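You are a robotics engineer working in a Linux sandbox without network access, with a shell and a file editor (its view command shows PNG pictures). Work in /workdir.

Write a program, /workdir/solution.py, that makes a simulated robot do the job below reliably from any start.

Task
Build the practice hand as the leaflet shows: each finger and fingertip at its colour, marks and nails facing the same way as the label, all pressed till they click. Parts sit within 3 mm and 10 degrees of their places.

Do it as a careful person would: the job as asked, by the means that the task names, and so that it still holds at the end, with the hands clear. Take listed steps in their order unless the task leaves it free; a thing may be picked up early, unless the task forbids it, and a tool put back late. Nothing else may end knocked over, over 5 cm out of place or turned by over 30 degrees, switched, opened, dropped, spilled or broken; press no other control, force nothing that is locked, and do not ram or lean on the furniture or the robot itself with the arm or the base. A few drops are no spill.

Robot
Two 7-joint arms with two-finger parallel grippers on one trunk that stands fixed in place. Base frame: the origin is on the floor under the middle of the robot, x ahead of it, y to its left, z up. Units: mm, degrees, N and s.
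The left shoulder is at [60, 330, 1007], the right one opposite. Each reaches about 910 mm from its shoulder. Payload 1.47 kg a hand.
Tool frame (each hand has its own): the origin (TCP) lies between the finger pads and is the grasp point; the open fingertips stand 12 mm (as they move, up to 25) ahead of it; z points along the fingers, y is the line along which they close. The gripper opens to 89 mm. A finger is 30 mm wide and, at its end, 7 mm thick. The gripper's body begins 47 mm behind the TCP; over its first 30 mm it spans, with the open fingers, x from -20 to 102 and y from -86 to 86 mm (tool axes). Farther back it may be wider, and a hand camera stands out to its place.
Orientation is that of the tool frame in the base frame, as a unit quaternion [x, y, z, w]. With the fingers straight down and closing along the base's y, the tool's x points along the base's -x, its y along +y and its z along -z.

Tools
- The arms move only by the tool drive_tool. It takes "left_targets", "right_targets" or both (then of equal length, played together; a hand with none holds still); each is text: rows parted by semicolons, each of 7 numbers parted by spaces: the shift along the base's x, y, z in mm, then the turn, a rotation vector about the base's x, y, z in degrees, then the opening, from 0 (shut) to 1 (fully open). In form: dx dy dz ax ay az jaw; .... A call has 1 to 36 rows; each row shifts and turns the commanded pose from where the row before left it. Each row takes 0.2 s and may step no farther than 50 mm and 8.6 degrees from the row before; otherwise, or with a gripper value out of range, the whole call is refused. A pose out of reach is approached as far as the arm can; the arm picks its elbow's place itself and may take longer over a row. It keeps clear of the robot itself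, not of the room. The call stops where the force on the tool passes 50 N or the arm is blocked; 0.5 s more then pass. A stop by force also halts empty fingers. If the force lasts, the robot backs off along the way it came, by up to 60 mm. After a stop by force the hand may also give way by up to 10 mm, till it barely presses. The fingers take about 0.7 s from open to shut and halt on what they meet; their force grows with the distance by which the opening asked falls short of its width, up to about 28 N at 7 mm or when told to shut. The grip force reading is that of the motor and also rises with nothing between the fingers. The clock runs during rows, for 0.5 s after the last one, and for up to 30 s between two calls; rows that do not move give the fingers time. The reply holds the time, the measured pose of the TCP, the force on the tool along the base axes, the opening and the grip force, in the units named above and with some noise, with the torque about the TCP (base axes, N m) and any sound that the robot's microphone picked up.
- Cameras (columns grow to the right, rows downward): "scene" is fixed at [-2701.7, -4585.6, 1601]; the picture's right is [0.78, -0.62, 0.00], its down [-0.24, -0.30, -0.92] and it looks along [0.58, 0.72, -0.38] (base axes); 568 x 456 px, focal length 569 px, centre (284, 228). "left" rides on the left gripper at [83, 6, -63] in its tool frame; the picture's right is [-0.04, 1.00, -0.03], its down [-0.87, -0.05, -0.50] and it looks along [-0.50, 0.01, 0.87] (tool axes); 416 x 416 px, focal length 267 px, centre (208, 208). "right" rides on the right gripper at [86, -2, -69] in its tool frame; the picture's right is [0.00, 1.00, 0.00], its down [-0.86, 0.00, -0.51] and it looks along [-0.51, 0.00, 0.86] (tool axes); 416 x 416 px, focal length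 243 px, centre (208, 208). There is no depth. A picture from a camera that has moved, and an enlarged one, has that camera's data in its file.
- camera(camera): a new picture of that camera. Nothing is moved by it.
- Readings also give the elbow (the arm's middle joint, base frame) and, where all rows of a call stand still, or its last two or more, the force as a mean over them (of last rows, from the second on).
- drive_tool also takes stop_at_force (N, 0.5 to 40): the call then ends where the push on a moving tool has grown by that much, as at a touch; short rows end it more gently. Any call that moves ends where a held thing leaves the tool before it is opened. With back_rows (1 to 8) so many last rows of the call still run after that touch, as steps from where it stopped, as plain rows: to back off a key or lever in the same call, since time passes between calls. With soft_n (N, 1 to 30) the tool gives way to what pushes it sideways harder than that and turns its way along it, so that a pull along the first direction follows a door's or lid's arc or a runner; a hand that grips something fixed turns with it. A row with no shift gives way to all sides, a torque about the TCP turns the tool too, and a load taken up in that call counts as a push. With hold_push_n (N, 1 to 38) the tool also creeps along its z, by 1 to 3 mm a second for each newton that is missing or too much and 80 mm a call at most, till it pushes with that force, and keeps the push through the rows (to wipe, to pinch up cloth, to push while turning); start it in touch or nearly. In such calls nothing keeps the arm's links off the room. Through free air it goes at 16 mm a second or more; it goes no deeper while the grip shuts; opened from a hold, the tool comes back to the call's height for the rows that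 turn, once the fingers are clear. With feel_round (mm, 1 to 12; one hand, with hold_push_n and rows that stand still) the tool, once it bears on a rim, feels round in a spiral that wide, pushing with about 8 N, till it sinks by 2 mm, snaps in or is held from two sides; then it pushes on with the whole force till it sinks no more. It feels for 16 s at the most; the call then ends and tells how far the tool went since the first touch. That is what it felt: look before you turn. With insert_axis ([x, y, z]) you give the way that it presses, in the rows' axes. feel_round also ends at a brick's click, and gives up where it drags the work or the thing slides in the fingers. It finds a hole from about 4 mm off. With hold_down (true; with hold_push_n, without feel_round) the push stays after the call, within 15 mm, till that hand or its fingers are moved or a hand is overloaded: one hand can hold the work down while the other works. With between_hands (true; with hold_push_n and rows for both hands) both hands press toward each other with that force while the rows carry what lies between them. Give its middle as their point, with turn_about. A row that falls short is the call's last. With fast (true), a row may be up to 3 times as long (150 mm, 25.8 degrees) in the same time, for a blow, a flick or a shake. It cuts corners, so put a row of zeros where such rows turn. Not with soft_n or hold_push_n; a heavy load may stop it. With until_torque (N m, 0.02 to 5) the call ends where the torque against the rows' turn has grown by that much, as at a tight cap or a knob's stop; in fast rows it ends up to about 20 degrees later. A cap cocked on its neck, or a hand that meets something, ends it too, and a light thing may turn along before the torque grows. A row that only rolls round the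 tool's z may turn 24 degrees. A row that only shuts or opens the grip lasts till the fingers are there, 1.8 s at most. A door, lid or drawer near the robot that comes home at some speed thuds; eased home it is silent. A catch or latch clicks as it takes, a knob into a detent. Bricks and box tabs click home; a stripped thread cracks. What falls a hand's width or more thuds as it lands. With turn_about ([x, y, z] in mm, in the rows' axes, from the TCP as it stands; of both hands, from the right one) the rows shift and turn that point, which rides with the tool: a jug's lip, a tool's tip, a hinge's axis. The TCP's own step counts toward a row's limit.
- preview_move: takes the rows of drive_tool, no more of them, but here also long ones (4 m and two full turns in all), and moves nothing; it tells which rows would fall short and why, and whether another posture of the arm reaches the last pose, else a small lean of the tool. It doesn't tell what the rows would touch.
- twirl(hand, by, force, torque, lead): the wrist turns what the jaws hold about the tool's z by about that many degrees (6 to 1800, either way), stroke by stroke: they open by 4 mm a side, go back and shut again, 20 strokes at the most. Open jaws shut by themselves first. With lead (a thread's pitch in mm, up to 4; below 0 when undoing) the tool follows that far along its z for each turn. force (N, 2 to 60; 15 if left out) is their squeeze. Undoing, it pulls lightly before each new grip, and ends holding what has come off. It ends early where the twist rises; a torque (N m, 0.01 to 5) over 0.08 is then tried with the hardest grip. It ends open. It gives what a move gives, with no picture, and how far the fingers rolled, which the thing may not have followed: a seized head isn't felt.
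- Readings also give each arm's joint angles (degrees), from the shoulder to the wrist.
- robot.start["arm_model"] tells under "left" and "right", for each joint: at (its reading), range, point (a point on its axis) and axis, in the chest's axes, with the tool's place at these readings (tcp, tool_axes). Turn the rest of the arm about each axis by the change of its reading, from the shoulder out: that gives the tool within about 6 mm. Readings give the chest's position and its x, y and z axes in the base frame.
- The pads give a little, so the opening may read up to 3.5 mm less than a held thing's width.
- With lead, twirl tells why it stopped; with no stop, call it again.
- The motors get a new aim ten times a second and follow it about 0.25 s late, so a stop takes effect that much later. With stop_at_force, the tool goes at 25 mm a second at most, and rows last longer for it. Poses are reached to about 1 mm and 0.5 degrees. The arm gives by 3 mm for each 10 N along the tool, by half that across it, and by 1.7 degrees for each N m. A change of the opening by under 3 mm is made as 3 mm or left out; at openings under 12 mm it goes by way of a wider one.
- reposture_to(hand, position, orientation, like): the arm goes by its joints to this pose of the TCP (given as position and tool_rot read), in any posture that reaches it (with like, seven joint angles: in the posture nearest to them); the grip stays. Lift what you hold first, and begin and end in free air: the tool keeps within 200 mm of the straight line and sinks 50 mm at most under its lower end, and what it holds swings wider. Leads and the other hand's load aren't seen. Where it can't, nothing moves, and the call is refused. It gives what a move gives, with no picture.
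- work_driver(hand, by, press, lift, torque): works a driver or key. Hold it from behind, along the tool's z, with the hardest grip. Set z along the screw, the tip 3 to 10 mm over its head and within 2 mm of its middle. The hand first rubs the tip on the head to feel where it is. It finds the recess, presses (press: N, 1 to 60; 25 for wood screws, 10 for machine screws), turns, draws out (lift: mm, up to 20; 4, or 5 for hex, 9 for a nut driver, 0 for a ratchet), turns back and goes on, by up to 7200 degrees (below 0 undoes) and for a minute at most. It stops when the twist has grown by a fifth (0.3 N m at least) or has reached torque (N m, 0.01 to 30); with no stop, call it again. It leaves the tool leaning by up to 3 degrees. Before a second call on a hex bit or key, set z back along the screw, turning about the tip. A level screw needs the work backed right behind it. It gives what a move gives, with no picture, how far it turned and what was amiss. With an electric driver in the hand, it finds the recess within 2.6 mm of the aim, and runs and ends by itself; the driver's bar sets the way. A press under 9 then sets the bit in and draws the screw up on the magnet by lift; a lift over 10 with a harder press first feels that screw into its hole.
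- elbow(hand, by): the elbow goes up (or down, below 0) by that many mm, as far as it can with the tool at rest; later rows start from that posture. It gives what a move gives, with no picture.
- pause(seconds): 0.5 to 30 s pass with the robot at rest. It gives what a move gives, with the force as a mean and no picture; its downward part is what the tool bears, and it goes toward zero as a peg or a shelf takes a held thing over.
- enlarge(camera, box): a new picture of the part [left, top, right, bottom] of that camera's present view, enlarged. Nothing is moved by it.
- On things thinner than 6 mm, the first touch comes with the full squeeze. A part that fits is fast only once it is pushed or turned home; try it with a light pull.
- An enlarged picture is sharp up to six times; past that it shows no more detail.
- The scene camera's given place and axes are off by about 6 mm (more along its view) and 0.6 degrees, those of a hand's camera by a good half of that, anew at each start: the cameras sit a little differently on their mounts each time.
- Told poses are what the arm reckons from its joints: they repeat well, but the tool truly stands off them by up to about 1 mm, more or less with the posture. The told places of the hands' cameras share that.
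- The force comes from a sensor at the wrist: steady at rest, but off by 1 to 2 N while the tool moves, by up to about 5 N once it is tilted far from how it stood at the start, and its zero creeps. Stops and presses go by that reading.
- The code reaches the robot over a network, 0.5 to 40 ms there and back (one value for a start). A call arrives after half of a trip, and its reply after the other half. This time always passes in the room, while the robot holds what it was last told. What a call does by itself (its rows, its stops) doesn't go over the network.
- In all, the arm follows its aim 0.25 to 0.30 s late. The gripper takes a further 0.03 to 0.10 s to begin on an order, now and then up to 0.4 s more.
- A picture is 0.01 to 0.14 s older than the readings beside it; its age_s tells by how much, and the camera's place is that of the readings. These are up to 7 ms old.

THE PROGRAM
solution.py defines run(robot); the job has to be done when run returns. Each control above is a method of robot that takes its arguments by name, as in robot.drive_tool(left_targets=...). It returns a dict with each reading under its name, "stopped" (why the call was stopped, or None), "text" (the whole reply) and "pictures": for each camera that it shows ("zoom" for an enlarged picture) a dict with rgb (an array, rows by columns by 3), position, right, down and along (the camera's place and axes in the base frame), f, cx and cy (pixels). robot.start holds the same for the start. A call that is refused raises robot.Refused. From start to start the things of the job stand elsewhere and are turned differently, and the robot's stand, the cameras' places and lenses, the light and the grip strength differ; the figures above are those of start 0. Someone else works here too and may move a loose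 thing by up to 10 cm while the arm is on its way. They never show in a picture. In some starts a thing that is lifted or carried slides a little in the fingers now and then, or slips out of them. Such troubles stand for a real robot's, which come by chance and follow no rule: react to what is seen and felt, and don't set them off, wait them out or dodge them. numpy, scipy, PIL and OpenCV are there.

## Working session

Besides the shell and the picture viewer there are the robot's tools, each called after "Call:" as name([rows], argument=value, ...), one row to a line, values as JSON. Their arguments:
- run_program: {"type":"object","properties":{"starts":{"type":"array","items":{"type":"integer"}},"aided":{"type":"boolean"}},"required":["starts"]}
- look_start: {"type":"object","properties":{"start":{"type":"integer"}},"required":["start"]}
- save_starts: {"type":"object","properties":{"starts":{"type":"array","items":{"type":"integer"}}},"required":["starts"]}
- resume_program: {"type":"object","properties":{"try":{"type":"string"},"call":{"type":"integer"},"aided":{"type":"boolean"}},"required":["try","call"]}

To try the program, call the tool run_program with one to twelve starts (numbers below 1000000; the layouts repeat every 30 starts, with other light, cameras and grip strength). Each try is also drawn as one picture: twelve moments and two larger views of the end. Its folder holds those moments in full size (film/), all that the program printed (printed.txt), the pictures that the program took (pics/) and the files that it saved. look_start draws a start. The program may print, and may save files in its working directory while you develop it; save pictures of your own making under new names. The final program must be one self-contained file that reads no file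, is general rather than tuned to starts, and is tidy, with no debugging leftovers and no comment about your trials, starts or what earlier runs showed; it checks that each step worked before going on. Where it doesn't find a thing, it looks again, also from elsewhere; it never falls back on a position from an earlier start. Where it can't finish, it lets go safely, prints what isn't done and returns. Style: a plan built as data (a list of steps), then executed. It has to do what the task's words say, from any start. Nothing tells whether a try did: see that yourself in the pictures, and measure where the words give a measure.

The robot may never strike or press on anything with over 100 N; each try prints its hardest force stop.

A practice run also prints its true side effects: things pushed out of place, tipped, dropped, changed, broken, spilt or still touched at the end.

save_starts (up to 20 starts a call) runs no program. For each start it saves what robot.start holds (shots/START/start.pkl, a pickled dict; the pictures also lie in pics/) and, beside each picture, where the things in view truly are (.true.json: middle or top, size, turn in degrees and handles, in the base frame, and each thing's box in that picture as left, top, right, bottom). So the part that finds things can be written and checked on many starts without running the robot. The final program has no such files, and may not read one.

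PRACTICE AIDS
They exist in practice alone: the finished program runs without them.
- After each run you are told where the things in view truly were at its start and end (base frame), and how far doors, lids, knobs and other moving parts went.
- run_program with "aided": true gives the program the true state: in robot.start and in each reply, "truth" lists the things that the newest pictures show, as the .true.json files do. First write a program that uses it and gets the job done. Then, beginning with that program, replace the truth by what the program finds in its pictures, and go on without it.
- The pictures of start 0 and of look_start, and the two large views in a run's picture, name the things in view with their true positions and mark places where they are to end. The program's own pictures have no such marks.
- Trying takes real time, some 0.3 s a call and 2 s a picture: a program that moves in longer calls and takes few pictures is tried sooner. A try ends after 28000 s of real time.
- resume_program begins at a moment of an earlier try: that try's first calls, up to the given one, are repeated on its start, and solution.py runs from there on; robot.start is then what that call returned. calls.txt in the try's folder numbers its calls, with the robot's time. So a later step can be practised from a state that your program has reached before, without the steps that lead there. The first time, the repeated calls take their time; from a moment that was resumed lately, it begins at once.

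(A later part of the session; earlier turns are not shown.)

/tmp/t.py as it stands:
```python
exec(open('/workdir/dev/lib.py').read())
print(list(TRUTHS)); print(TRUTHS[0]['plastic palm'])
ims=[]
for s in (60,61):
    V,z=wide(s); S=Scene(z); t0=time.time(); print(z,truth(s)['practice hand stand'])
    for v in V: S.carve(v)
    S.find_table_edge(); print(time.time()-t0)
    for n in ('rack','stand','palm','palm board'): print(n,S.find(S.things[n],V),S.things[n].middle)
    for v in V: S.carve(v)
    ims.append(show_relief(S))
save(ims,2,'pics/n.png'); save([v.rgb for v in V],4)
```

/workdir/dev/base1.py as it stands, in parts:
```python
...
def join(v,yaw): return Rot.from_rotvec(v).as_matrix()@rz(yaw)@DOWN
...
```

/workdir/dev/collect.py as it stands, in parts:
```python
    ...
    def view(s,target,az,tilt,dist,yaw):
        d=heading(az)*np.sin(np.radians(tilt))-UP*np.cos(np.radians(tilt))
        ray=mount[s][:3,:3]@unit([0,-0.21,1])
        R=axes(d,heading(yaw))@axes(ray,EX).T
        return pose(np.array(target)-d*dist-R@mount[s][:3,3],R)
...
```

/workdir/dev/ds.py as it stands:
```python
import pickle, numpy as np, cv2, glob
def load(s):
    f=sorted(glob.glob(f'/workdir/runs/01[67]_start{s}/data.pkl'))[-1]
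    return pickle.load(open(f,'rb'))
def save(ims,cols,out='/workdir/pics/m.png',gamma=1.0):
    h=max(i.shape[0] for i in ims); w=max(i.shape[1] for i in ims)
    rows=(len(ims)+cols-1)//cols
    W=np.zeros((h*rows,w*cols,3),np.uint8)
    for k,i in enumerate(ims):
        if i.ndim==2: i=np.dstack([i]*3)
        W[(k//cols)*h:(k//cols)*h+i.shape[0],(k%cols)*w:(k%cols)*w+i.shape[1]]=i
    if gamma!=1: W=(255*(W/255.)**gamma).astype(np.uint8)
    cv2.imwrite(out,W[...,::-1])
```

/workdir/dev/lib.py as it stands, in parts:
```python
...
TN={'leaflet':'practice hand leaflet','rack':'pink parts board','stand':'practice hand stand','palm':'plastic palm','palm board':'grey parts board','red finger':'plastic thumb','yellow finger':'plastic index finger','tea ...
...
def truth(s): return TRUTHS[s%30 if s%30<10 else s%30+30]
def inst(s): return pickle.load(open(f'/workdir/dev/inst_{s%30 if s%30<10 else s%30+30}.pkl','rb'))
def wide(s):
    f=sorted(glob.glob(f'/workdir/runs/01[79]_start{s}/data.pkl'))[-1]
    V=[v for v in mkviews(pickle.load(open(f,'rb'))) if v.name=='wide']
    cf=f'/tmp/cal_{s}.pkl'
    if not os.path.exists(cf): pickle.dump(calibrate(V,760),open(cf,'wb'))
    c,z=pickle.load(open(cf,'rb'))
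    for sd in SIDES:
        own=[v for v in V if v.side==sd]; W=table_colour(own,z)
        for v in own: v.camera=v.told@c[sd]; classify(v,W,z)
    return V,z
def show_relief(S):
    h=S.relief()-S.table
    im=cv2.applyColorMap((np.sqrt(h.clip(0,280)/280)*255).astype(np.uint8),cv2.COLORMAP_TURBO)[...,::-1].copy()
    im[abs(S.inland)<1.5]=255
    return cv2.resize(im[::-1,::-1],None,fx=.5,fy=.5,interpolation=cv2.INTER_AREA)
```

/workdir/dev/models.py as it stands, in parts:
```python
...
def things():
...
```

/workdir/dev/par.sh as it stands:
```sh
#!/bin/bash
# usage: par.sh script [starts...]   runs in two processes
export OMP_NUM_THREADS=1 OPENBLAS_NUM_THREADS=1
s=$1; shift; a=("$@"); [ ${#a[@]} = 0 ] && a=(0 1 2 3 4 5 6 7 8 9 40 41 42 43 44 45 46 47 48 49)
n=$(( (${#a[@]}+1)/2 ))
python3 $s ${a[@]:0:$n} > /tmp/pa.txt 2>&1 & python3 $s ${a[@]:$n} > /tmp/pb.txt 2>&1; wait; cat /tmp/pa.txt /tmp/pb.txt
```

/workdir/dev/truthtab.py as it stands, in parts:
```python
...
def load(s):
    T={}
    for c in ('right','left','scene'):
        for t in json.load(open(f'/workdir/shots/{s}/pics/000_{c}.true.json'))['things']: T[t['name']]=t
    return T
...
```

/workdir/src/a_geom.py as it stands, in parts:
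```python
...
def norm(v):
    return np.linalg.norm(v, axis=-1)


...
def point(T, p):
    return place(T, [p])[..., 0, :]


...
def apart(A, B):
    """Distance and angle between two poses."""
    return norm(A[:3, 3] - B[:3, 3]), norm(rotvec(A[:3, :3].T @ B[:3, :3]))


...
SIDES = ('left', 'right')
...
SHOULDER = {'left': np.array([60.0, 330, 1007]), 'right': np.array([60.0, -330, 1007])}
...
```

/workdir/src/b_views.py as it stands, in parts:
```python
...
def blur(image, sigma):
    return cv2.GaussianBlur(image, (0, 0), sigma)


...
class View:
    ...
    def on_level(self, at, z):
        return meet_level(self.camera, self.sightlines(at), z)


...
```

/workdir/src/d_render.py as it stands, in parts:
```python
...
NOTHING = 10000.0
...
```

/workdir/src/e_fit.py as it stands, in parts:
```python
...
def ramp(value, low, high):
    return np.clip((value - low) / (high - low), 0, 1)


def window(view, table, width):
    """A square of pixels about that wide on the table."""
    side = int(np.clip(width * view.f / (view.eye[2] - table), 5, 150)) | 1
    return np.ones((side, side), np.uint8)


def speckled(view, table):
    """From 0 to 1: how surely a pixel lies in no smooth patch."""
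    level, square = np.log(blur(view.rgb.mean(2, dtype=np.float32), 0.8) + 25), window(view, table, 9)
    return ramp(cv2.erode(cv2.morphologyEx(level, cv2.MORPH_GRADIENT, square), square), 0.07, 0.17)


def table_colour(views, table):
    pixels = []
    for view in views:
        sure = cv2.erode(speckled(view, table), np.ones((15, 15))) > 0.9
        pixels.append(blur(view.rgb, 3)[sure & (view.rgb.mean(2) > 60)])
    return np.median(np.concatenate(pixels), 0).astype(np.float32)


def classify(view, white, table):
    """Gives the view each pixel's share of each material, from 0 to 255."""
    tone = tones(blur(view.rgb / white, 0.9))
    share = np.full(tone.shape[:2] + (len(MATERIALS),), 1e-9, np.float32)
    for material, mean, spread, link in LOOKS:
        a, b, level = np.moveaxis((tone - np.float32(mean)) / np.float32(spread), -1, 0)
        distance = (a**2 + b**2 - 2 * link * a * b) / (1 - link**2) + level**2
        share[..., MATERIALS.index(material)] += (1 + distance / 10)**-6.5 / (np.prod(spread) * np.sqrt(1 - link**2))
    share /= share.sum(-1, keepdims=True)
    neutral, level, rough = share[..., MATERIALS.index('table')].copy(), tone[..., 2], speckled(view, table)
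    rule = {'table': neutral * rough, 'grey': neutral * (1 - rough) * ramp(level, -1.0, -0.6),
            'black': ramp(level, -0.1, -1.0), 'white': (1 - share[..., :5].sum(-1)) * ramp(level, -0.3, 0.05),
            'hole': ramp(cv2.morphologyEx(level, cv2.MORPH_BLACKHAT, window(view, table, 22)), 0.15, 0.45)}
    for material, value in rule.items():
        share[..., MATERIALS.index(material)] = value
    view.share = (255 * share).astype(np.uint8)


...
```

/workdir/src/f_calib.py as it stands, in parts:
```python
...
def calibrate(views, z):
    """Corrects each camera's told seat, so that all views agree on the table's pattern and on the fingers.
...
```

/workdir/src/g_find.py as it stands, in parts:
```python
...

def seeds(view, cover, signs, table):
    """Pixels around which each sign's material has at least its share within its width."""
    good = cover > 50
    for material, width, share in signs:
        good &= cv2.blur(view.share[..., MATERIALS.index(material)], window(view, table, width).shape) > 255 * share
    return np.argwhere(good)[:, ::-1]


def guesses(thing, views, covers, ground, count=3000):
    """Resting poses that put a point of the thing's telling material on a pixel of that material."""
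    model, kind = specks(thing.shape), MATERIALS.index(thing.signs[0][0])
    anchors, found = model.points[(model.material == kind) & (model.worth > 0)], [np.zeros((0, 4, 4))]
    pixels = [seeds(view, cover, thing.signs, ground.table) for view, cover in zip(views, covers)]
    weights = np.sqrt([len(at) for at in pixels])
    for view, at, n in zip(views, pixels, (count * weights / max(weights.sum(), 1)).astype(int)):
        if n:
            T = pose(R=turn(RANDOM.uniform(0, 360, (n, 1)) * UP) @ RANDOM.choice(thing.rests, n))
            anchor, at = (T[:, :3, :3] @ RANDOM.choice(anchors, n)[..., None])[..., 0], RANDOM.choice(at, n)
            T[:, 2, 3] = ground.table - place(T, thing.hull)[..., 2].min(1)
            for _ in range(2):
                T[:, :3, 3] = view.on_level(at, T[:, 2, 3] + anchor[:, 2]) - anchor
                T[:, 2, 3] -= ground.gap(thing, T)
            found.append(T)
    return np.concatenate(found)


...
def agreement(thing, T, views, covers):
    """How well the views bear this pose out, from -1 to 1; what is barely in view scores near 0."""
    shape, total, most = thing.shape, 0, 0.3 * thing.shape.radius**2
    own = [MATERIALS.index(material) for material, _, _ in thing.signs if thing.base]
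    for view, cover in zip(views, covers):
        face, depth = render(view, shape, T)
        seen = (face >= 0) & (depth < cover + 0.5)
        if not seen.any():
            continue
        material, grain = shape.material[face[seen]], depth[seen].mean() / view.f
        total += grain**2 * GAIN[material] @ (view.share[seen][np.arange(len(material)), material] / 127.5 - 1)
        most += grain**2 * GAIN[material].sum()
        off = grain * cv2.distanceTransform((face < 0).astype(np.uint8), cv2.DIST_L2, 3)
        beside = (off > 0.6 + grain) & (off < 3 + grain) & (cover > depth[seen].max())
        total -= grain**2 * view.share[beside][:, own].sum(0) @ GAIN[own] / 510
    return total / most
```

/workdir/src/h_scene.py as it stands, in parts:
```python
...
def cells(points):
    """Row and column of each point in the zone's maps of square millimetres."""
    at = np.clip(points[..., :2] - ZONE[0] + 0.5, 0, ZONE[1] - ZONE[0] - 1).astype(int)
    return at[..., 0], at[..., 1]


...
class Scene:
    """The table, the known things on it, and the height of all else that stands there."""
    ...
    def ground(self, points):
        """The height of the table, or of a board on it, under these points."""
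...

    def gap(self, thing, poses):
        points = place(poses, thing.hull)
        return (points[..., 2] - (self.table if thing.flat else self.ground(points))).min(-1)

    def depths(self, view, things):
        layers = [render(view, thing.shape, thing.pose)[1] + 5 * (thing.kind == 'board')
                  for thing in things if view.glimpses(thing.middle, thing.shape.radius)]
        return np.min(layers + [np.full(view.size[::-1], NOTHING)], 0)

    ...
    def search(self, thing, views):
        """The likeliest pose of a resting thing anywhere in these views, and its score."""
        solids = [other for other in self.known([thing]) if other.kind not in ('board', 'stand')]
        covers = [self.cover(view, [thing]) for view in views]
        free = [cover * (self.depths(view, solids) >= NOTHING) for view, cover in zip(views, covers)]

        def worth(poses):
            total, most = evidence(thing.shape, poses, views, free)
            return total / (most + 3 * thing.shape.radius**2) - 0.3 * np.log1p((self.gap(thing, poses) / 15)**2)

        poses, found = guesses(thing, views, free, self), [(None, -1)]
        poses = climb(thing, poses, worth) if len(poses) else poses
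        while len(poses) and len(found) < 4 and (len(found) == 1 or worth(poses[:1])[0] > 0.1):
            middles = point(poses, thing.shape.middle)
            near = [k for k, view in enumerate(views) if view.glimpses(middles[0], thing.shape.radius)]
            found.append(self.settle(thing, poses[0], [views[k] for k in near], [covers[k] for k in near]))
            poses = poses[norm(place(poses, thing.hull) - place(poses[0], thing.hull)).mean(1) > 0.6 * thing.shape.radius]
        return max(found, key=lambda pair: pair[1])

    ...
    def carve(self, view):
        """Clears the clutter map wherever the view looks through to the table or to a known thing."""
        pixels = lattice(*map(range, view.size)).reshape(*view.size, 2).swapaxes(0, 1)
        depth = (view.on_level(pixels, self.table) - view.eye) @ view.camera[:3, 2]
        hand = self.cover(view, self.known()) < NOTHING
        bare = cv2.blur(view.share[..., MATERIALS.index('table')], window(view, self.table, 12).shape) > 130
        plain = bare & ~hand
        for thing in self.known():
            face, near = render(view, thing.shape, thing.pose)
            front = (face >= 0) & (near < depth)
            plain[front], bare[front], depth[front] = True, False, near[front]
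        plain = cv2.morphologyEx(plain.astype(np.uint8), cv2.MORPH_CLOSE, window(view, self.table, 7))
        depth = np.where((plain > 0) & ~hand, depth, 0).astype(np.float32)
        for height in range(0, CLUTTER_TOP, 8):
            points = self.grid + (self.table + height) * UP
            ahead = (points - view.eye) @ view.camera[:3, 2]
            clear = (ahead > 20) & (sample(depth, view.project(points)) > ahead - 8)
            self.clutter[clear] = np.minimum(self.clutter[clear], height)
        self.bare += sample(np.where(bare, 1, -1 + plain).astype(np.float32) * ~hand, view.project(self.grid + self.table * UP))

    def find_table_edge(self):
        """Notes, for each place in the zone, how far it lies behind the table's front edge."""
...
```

```bash
cd /workdir; python3 - <<'EOF'
p='dev/lib.py'; s=open(p).read()
s=s.replace("""    if not os.path.exists(cf): pickle.dump(calibrate(V,760),open(cf,'wb'))
    c,z=pickle.load(open(cf,'rb'))
    for sd in SIDES:
        own=[v for v in V if v.side==sd]; W=table_colour(own,z)
        for v in own: v.camera=v.told@c[sd]; classify(v,W,z)
""","""    for sd in SIDES:
        own=[v for v in V if v.side==sd]; W=table_colour(own,760)
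        for v in own: classify(v,W,760)
    if not os.path.exists(cf): r=calibrate(V,760); pickle.dump(r,open(cf,'wb'))
    c,z=pickle.load(open(cf,'rb'))
    for v in V: v.camera=v.told@c[v.side]
""")
open(p,'w').write(s)
EOF
rm -f /tmp/cal_*; export OMP_NUM_THREADS=1 OPENBLAS_NUM_THREADS=1; python3 /tmp/t.py 2>&1 | tail -16
```

```text
[0, 1, 2, 3, 4, 5, 6, 7, 8, 9, 40, 41, 42, 43, 44, 45, 46, 47, 48, 49]
{'name': 'plastic palm', 'centre': [687.0, 431.0, 779.0], 'size': [126.0, 38.0, 112.0], 'yaw': -30.0, 'tilt': 94, 'foot_top_z': [757.0, 802.0]}
755.3488075798522 {'name': 'practice hand stand', 'centre': [629.0, 219.0, 780.0], 'size': [124.0, 124.0, 46.0], 'yaw': 90.0, 'tilt': 0, 'foot_top_z': [757.0, 803.0]}
Traceback (most recent call last):
  File "/tmp/t.py", line 6, in <module>
    for v in V: S.carve(v)
                ~~~~~~~^^^
  File "/tmp/cat_1706.py", line 972, in carve
    self.bare += sample(np.where(bare, 1, -1 + plain).astype(np.float32) * ~hand, view.project(self.grid + self.table * UP))
                                          ~~~^~~~~~~
OverflowError: Python integer -1 out of bounds for uint8
```

View /workdir/pics/n.png

```text
The path /workdir/pics/n.png does not exist. Please provide a valid path.
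```

View /workdir/pics/m.png

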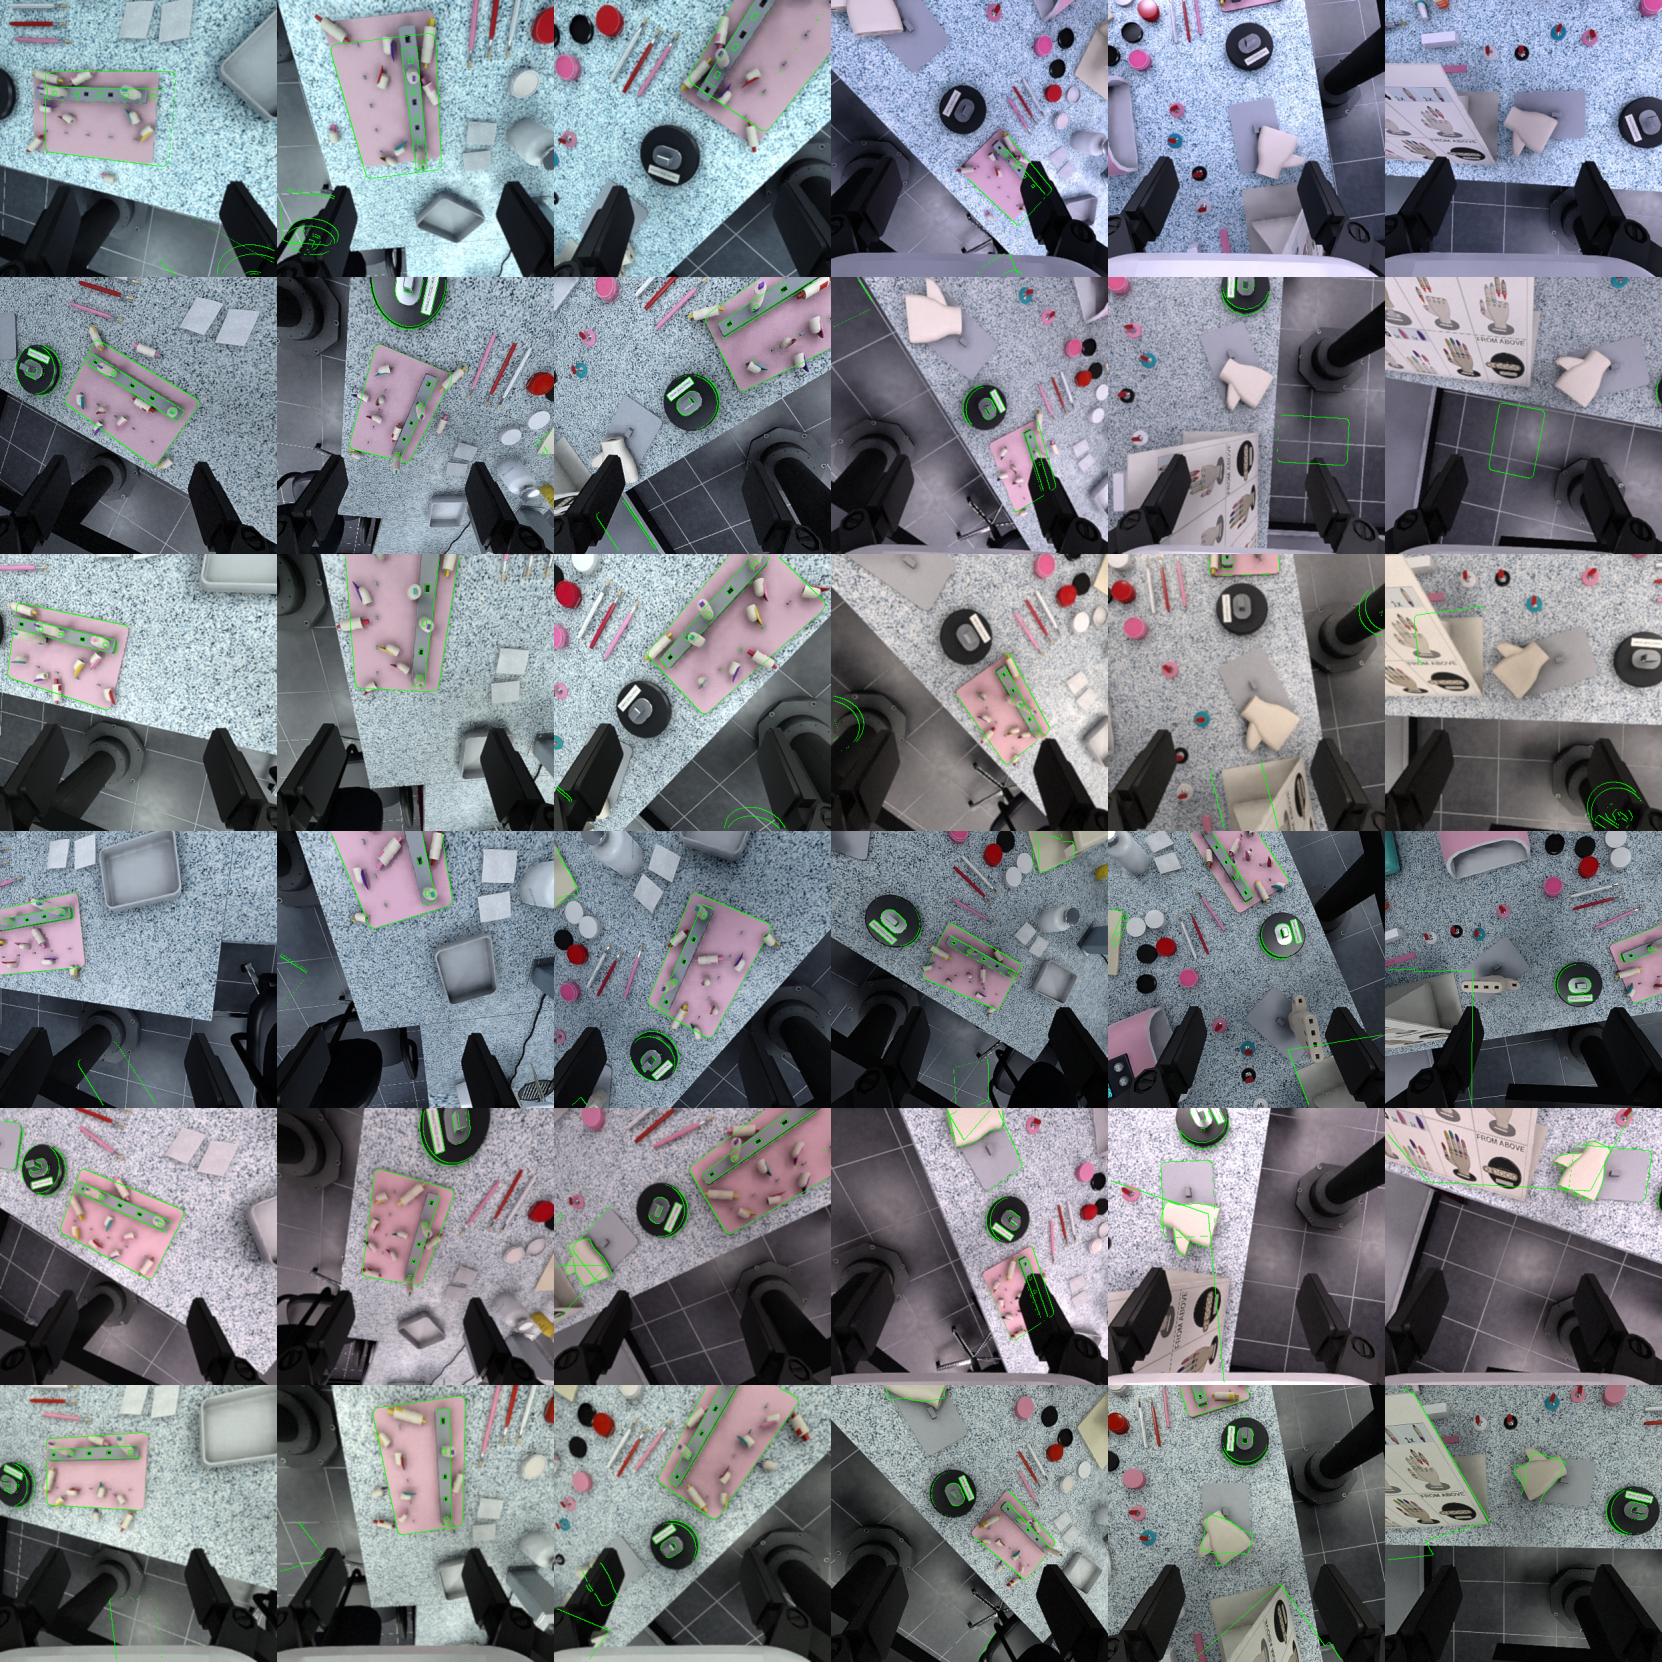

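```bash
cd /workdir; python3 - <<'EOF'
p='src/h_scene.py'; s=open(p).read()
s=s.replace("np.where(bare, 1, -1 + plain).astype(np.float32) * ~hand","np.where(bare, 1, plain - 1.0).astype(np.float32) * ~hand")
s=s.replace("""        free = [cover * (self.depths(view, solids) >= NOTHING) for view, cover in zip(views, covers)]
""","""        free = [cover * (self.depths(view, solids) >= NOTHING) for view, cover in zip(views, covers)]
""")
s=s.replace("""    def gap(self, thing, poses):""","""    def at_hand(self, points):
        \"\"\"Whether these points lie over the part of the table that the arms reach.\"\"\"
        reach = np.min([norm((points - shoulder)[..., :2]) for shoulder in SHOULDER.values()], 0)
        return (self.inland[cells(points)] > -25) & (reach < 800)

    def gap(self, thing, poses):""")
open(p,'w').write(s)
p='src/g_find.py'; s=open(p).read()
s=s.replace('''def seeds(view, cover, signs, table):''','''def seeds(view, cover, signs, ground):''')
s=s.replace('''window(view, table, width).shape) > 255 * share
    return np.argwhere(good)[:, ::-1]''','''window(view, ground.table, width).shape) > 255 * share
    at = np.argwhere(good)[:, ::-1]
    return at[ground.at_hand(view.on_level(at, ground.table + 15))]''')
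s=s.replace("thing.signs, ground.table) for","thing.signs, ground) for")
s=s.replace("for material, _, _ in thing.signs if thing.base]","for material, _, _ in thing.signs if thing.kind != 'stand']")
s=s.replace("(off < 3 + grain)","(off < 1.5 + shape.radius / 16 + grain)")
open(p,'w').write(s)
EOF
cat > dev/t_big.py <<'EOF'
exec(open('/workdir/dev/lib.py').read())
for s in map(int,sys.argv[1:]):
    V,z=wide(s); S=Scene(z); t0=time.time(); tr=truth(s); I=inst(s); line=[]
    for v in V: S.carve(v)
    S.find_table_edge()
    for n in ('rack','stand','palm','palm board'):
        th=S.things[n]; T,q=S.search(th,V); n=TN[n]
        if T is None: line.append(th.name+' NONE'); continue
        if q>0.1: th.pose=T
        e=norm(point(T,th.shape.middle)-tr[n]['centre']) if n in tr else -1
        a=apart(T,I[n])[1] if n in I and th.name!='palm board' else 0
        line.append(('%s %.0fmm %.0fdeg '%(th.name.upper(),e,a) if e>9 or a>10 else '')+'%.2f'%q)
    for v in V: S.carve(v)
    print(s,'%.0fs z %.1f'%(time.time()-t0,z-tr['practice hand stand']['foot_top_z'][0]),' | '.join(line),flush=True)
    cv2.imwrite(f'/tmp/rel_{s}.png',show_relief(S))
EOF
dev/par.sh dev/t_big.py 60 61 40 41 42 43 44 45 46 47 48 49; python3 -c "
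import sys; sys.path.insert(0,'dev')
from ds import *
save([cv2.imread(f'/tmp/rel_{s}.png') for s in (60,61,42,43)],2)"
```

```text
60 3s z -1.7 0.29 | 0.60 | 0.89 | 0.64
61 4s z -0.4 0.33 | 0.50 | 0.87 | 0.70
40 3s z -1.7 0.31 | 0.44 | 0.89 | PALM BOARD 263mm 0deg 0.66
41 3s z -0.4 0.35 | 0.33 | PALM 210mm 169deg 0.77 | PALM BOARD 290mm 0deg 0.53
42 1s z -1.5 rack NONE | stand NONE | palm NONE | palm board NONE
Traceback (most recent call last):
  File "/workdir/dev/t_big.py", line 15, in <module>
    cv2.imwrite(f'/tmp/rel_{s}.png',show_relief(S))
                                    ~~~~~~~~~~~^^^
  File "<string>", line 56, in show_relief
  File "/tmp/cat_1729.py", line 996, in relief
    heights = heights_of(np.concatenate(triangles), self.table)
                         ~~~~~~~~~~~~~~^^^^^^^^^^^
ValueError: need at least one array to concatenate
44 1s z 0.6 rack NONE | stand NONE | palm NONE | palm board NONE
Traceback (most recent call last):
  File "/workdir/dev/t_big.py", line 15, in <module>
    cv2.imwrite(f'/tmp/rel_{s}.png',show_relief(S))
                                    ~~~~~~~~~~~^^^
  File "<string>", line 56, in show_relief
  File "/tmp/cat_1730.py", line 996, in relief
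    heights = heights_of(np.concatenate(triangles), self.table)
                         ~~~~~~~~~~~~~~^^^^^^^^^^^
ValueError: need at least one array to concatenate[ WARN:0@0.012] global loadsave.cpp:275 findDecoder imread_('/tmp/rel_42.png'): can't open/read file: check file path/integrity
[ WARN:0@0.012] global loadsave.cpp:275 findDecoder imread_('/tmp/rel_43.png'): can't open/read file: check file path/integrity
Traceback (most recent call last):
  File "<string>", line 4, in <module>
    save([cv2.imread(f'/tmp/rel_{s}.png') for s in (60,61,42,43)],2)
    ~~~~^^^^^^^^^^^^^^^^^^^^^^^^^^^^^^^^^^^^^^^^^^^^^^^^^^^^^^^^^^^^
  File "/workdir/dev/ds.py", line 6, in save
    h=max(i.shape[0] for i in ims); w=max(i.shape[1] for i in ims)
  File "/workdir/dev/ds.py", line 6, in <genexpr>
    h=max(i.shape[0] for i in ims); w=max(i.shape[1] for i in ims)
          ^^^^^^^
AttributeError: 'NoneType' object has no attribute 'shape'
```

View /workdir/pics/m.png

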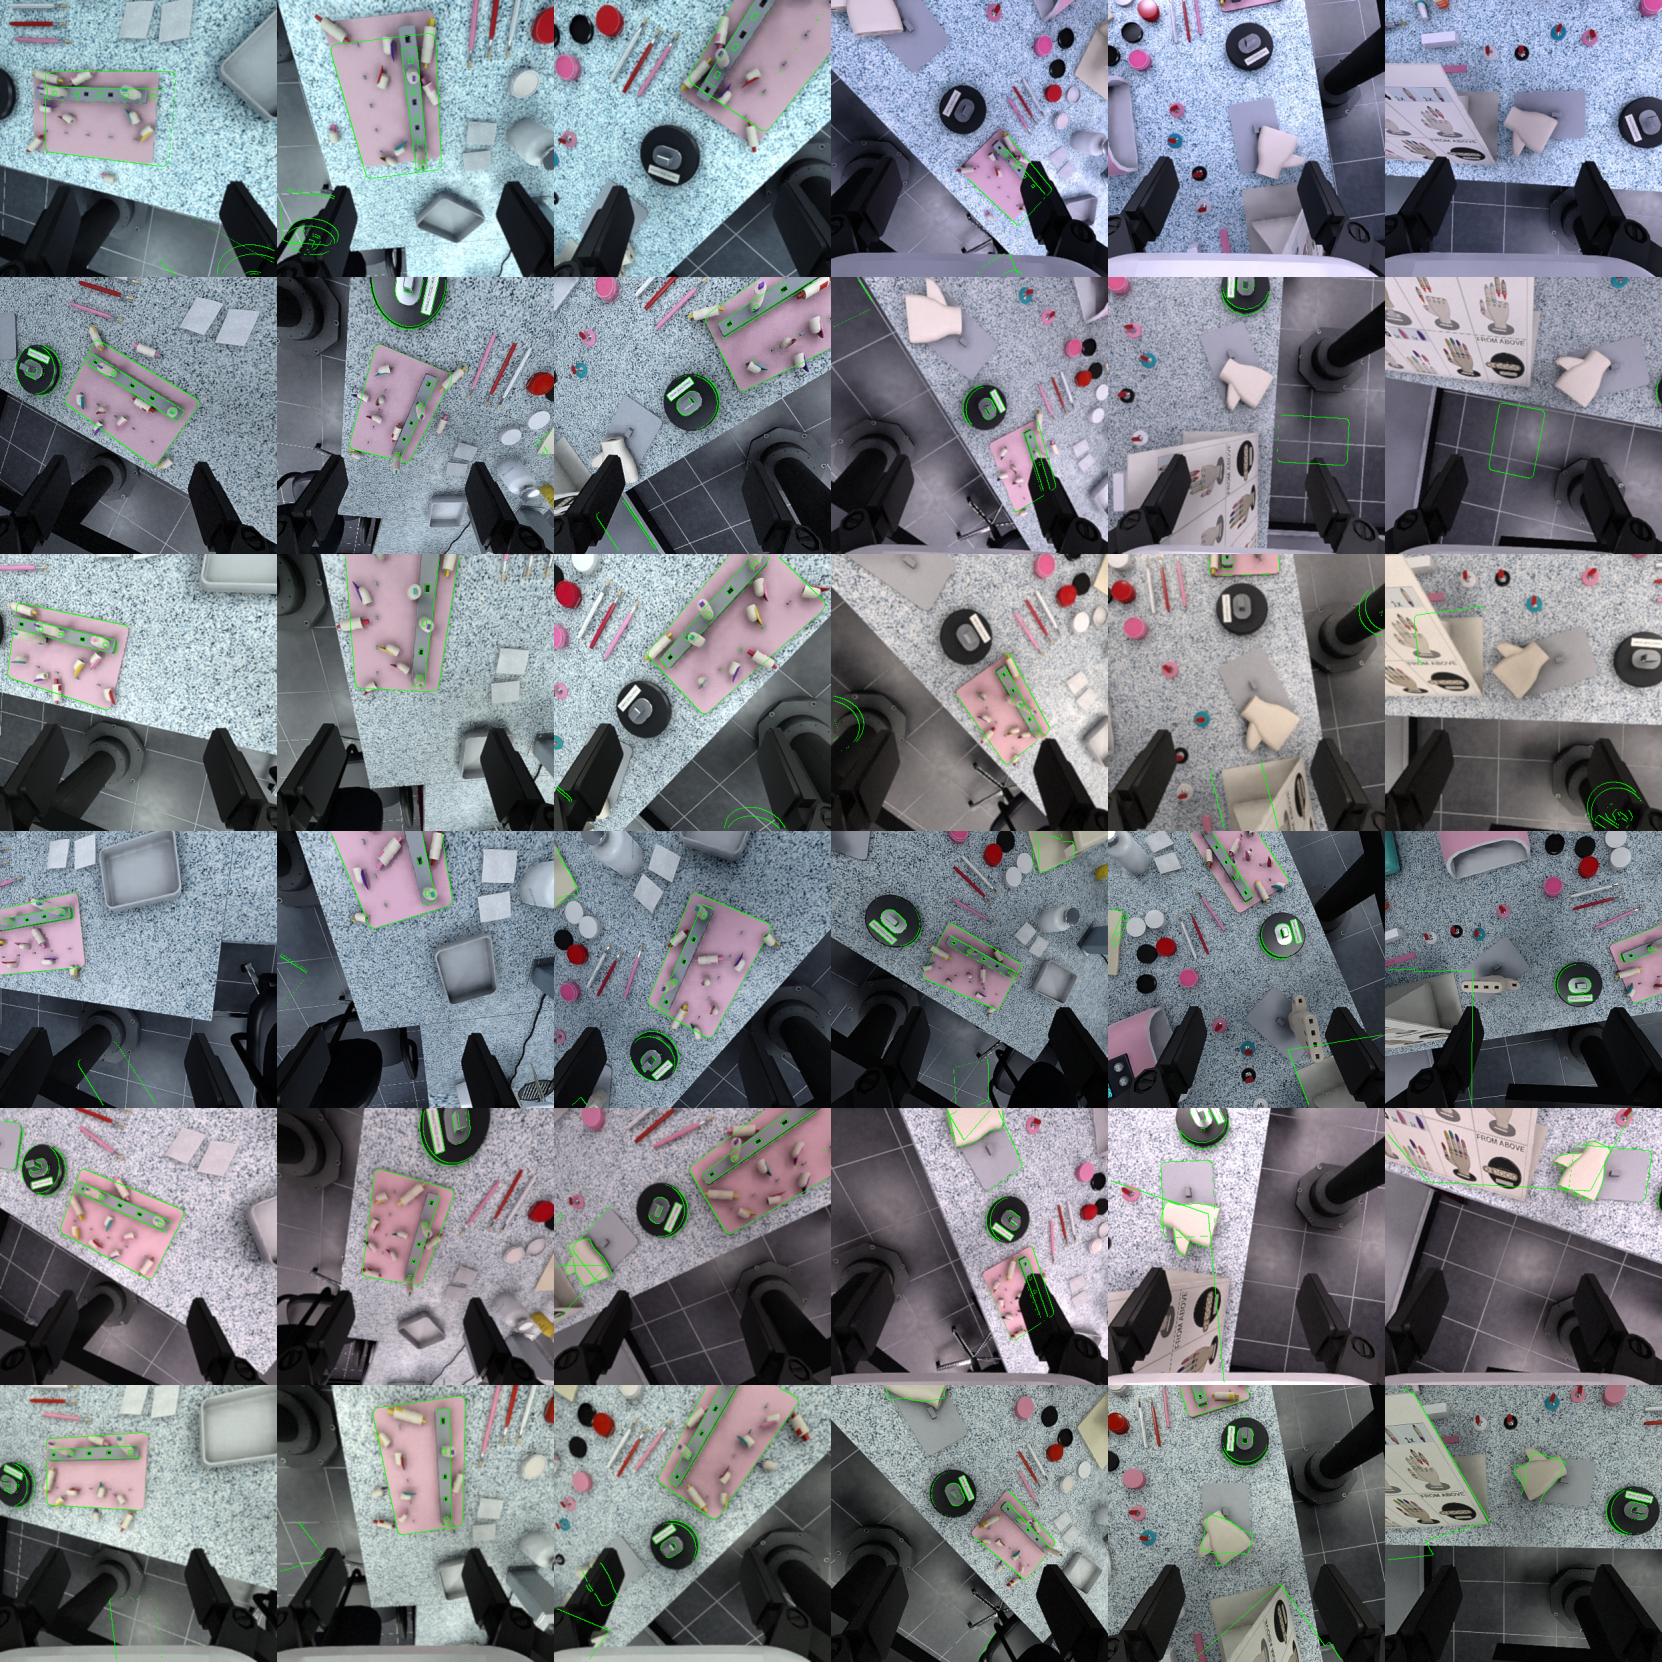

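```bash
cd /workdir; rm pics/m.png; cat > /tmp/t.py <<'EOF'
exec(open('/workdir/dev/lib.py').read())
ims=[]
for s in (60,42,44):
    V,z=wide(s); S=Scene(z)
    for v in V: S.carve(v)
    S.find_table_edge()
    ims+=[cv2.resize((128+30*S.bare[::-1,::-1]).clip(0,255).astype(np.uint8),(416,208)),cv2.resize(V[0].share[...,-1],(208,208)),cv2.resize(V[4].share[...,-1],(208,208))]
    ims[-2:]=[np.hstack(ims[-2:])]
save(ims,2)
EOF
python3 /tmp/t.py
```

```text
(no output)
```

View /workdir/pics/m.png

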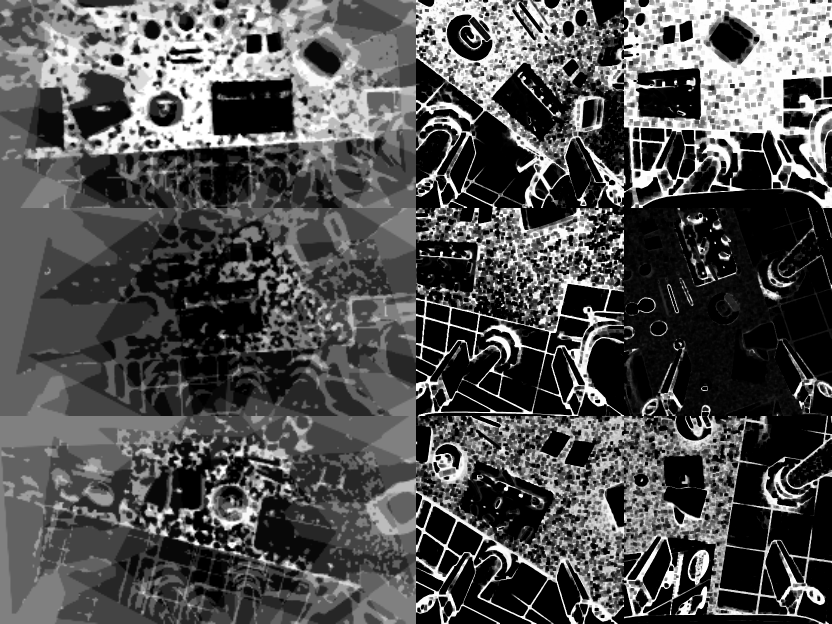

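```bash
cd /workdir; rm pics/m.png; cat > /tmp/t.py <<'EOF'
exec(open('/workdir/dev/lib.py').read())
def rough(view):
    level=np.sqrt(view.rgb.mean(2,dtype=np.float32)+10)
    a=blur(level,0.7)
    xx,yy,xy=(cv2.Sobel(a,-1,*o) for o in ((2,0),(0,2),(1,1)))
    weak=abs(abs(xx+yy)-np.hypot(xx-yy,2*xy))
    r=ndimage.median_filter(cv2.dilate(weak,np.ones((2,2))),9)
    return r/np.percentile(r,85)
ims=[]
for s,k in ((60,0),(60,2),(42,4),(42,1),(44,4),(44,0),(43,3),(41,5)):
    V,z=wide(s); v=V[k]; r=rough(v)
    im=v.rgb.copy(); im[r<.4]=im[r<.4]*[1,.5,.5]+[0,0,0]; im[r<.4,0]|=128
    ims+=[cv2.resize(im,(300,300),interpolation=cv2.INTER_AREA),cv2.resize((r*200).clip(0,255).astype(np.uint8),(300,300))]
save(ims,4)
EOF
python3 /tmp/t.py
```

```text
(no output)
```

View /workdir/pics/m.png

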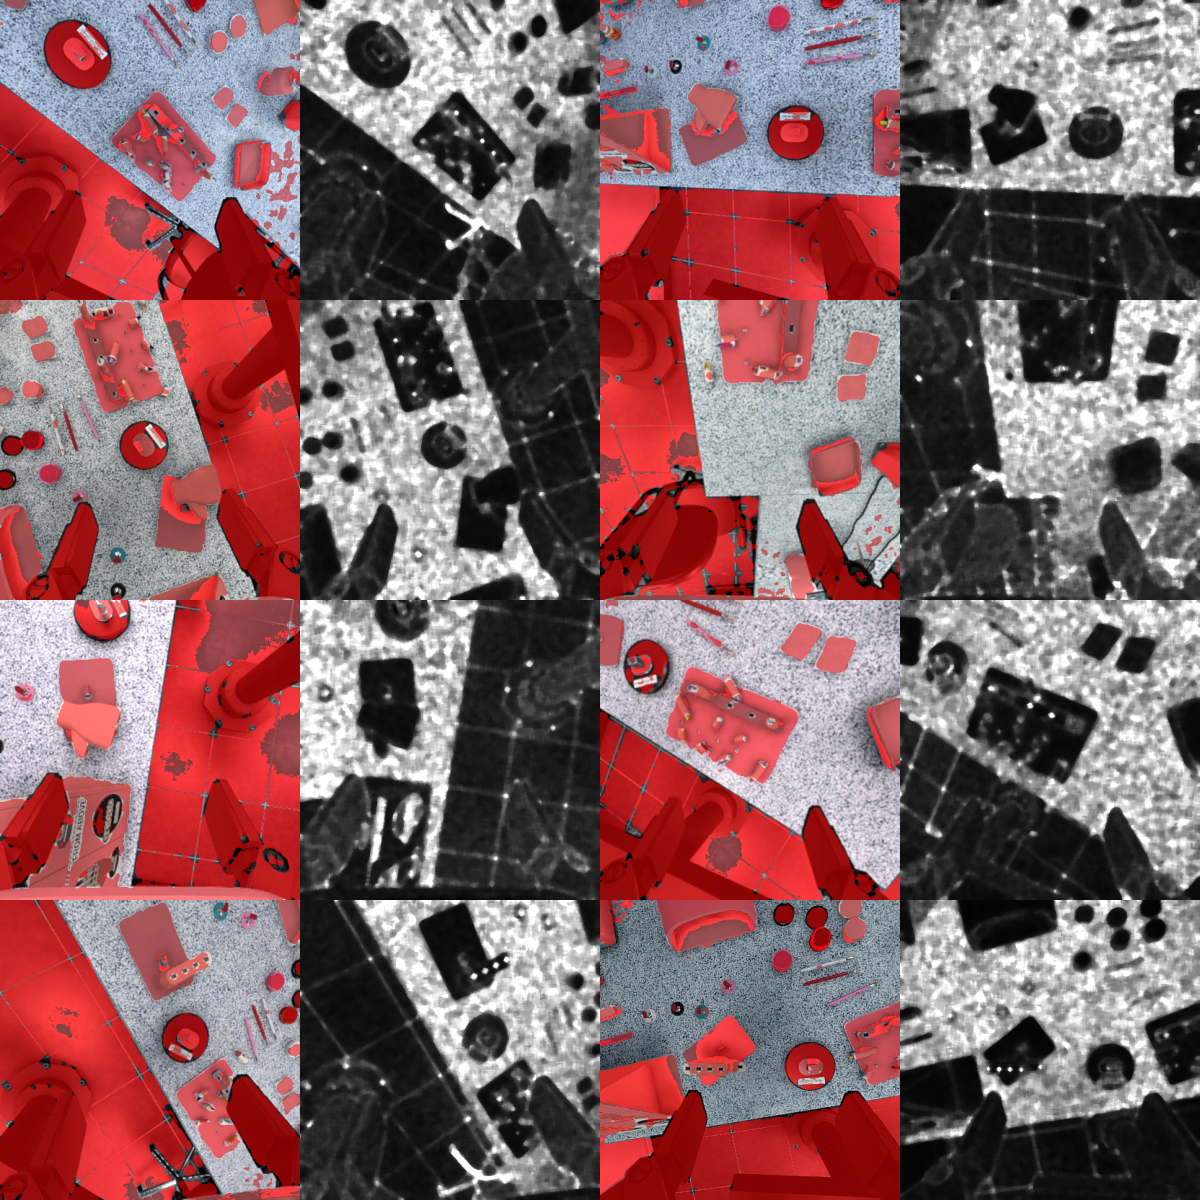

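```bash
cd /workdir; rm pics/m.png; python3 - <<'EOF'
p='src/e_fit.py'; s=open(p).read()
a=s.index('def speckled'); b=s.index('def classify')
s=s[:a]+'''def speckled(view, table):
    """From 0 to 1: how surely a pixel lies in the table's speckles and in no smooth patch."""
    grey, square = view.rgb.mean(2, dtype=np.float32), window(view, table, 9)
    if len(square) > 9:
        return ramp(cv2.erode(cv2.morphologyEx(np.log(blur(grey, 0.8) + 25), cv2.MORPH_GRADIENT, square), square), 0.07, 0.17)
    # From afar the speckles are dots: unlike edges and lines, they curve the brightness both ways.
    xx, yy, xy = (cv2.Sobel(blur(np.sqrt(grey + 10), 0.7), -1, *order) for order in ((2, 0), (0, 2), (1, 1)))
    dots = ndimage.median_filter(cv2.dilate(abs(abs(xx + yy) - np.hypot(xx - yy, 2 * xy)), np.ones((2, 2))), 9)
    return ramp(dots / np.percentile(dots, 85), 0.3, 0.5)


def table_colour(views, table):
    pixels = [blur(view.rgb, 3)[cv2.erode(speckled(view, table), np.ones((15, 15))) > 0.9] for view in views]
    return np.median(np.concatenate(pixels), 0).astype(np.float32)


'''+s[b:]
open(p,'w').write(s)
p='src/h_scene.py'; s=open(p).read()
s=s.replace("window(view, self.table, 12).shape) > 130","window(view, self.table, 7).shape) > 150")
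open(p,'w').write(s)
EOF
rm /tmp/cal_*; dev/par.sh dev/t_big.py 60 61 40 41 42 43 44 45 46 47 48 49; python3 -c "
import sys; sys.path.insert(0,'dev')
from ds import *
save([cv2.imread(f'/tmp/rel_{s}.png') for s in (60,61,42,43)],2)"
```

```text
60 4s z -1.7 0.41 | 0.76 | 0.89 | 0.77
61 5s z -0.4 0.44 | 0.65 | 0.85 | 0.78
40 3s z -1.7 0.50 | 0.67 | PALM 33mm 178deg 0.79 | PALM BOARD 812mm 0deg 0.75
41 3s z -0.3 0.51 | 0.59 | PALM 209mm 151deg 0.74 | PALM BOARD 754mm 0deg 0.61
42 3s z -1.5 0.42 | 0.79 | 0.87 | PALM BOARD 824mm 0deg 0.69
43 3s z 0.5 0.53 | 0.68 | 0.78 | 0.78
44 3s z 0.6 0.46 | 0.58 | 0.86 | 0.77
45 3s z 0.3 0.51 | 0.67 | 0.85 | 0.81
46 3s z -0.9 0.47 | 0.77 | 0.85 | PALM BOARD 746mm 0deg 0.71
47 3s z -2.1 0.52 | 0.69 | 0.89 | PALM BOARD 756mm 0deg 0.79
48 3s z -0.6 0.51 | 0.72 | 0.87 | PALM BOARD 242mm 0deg 0.71
49 4s z -0.2 0.48 | 0.74 | 0.82 | 0.83
```

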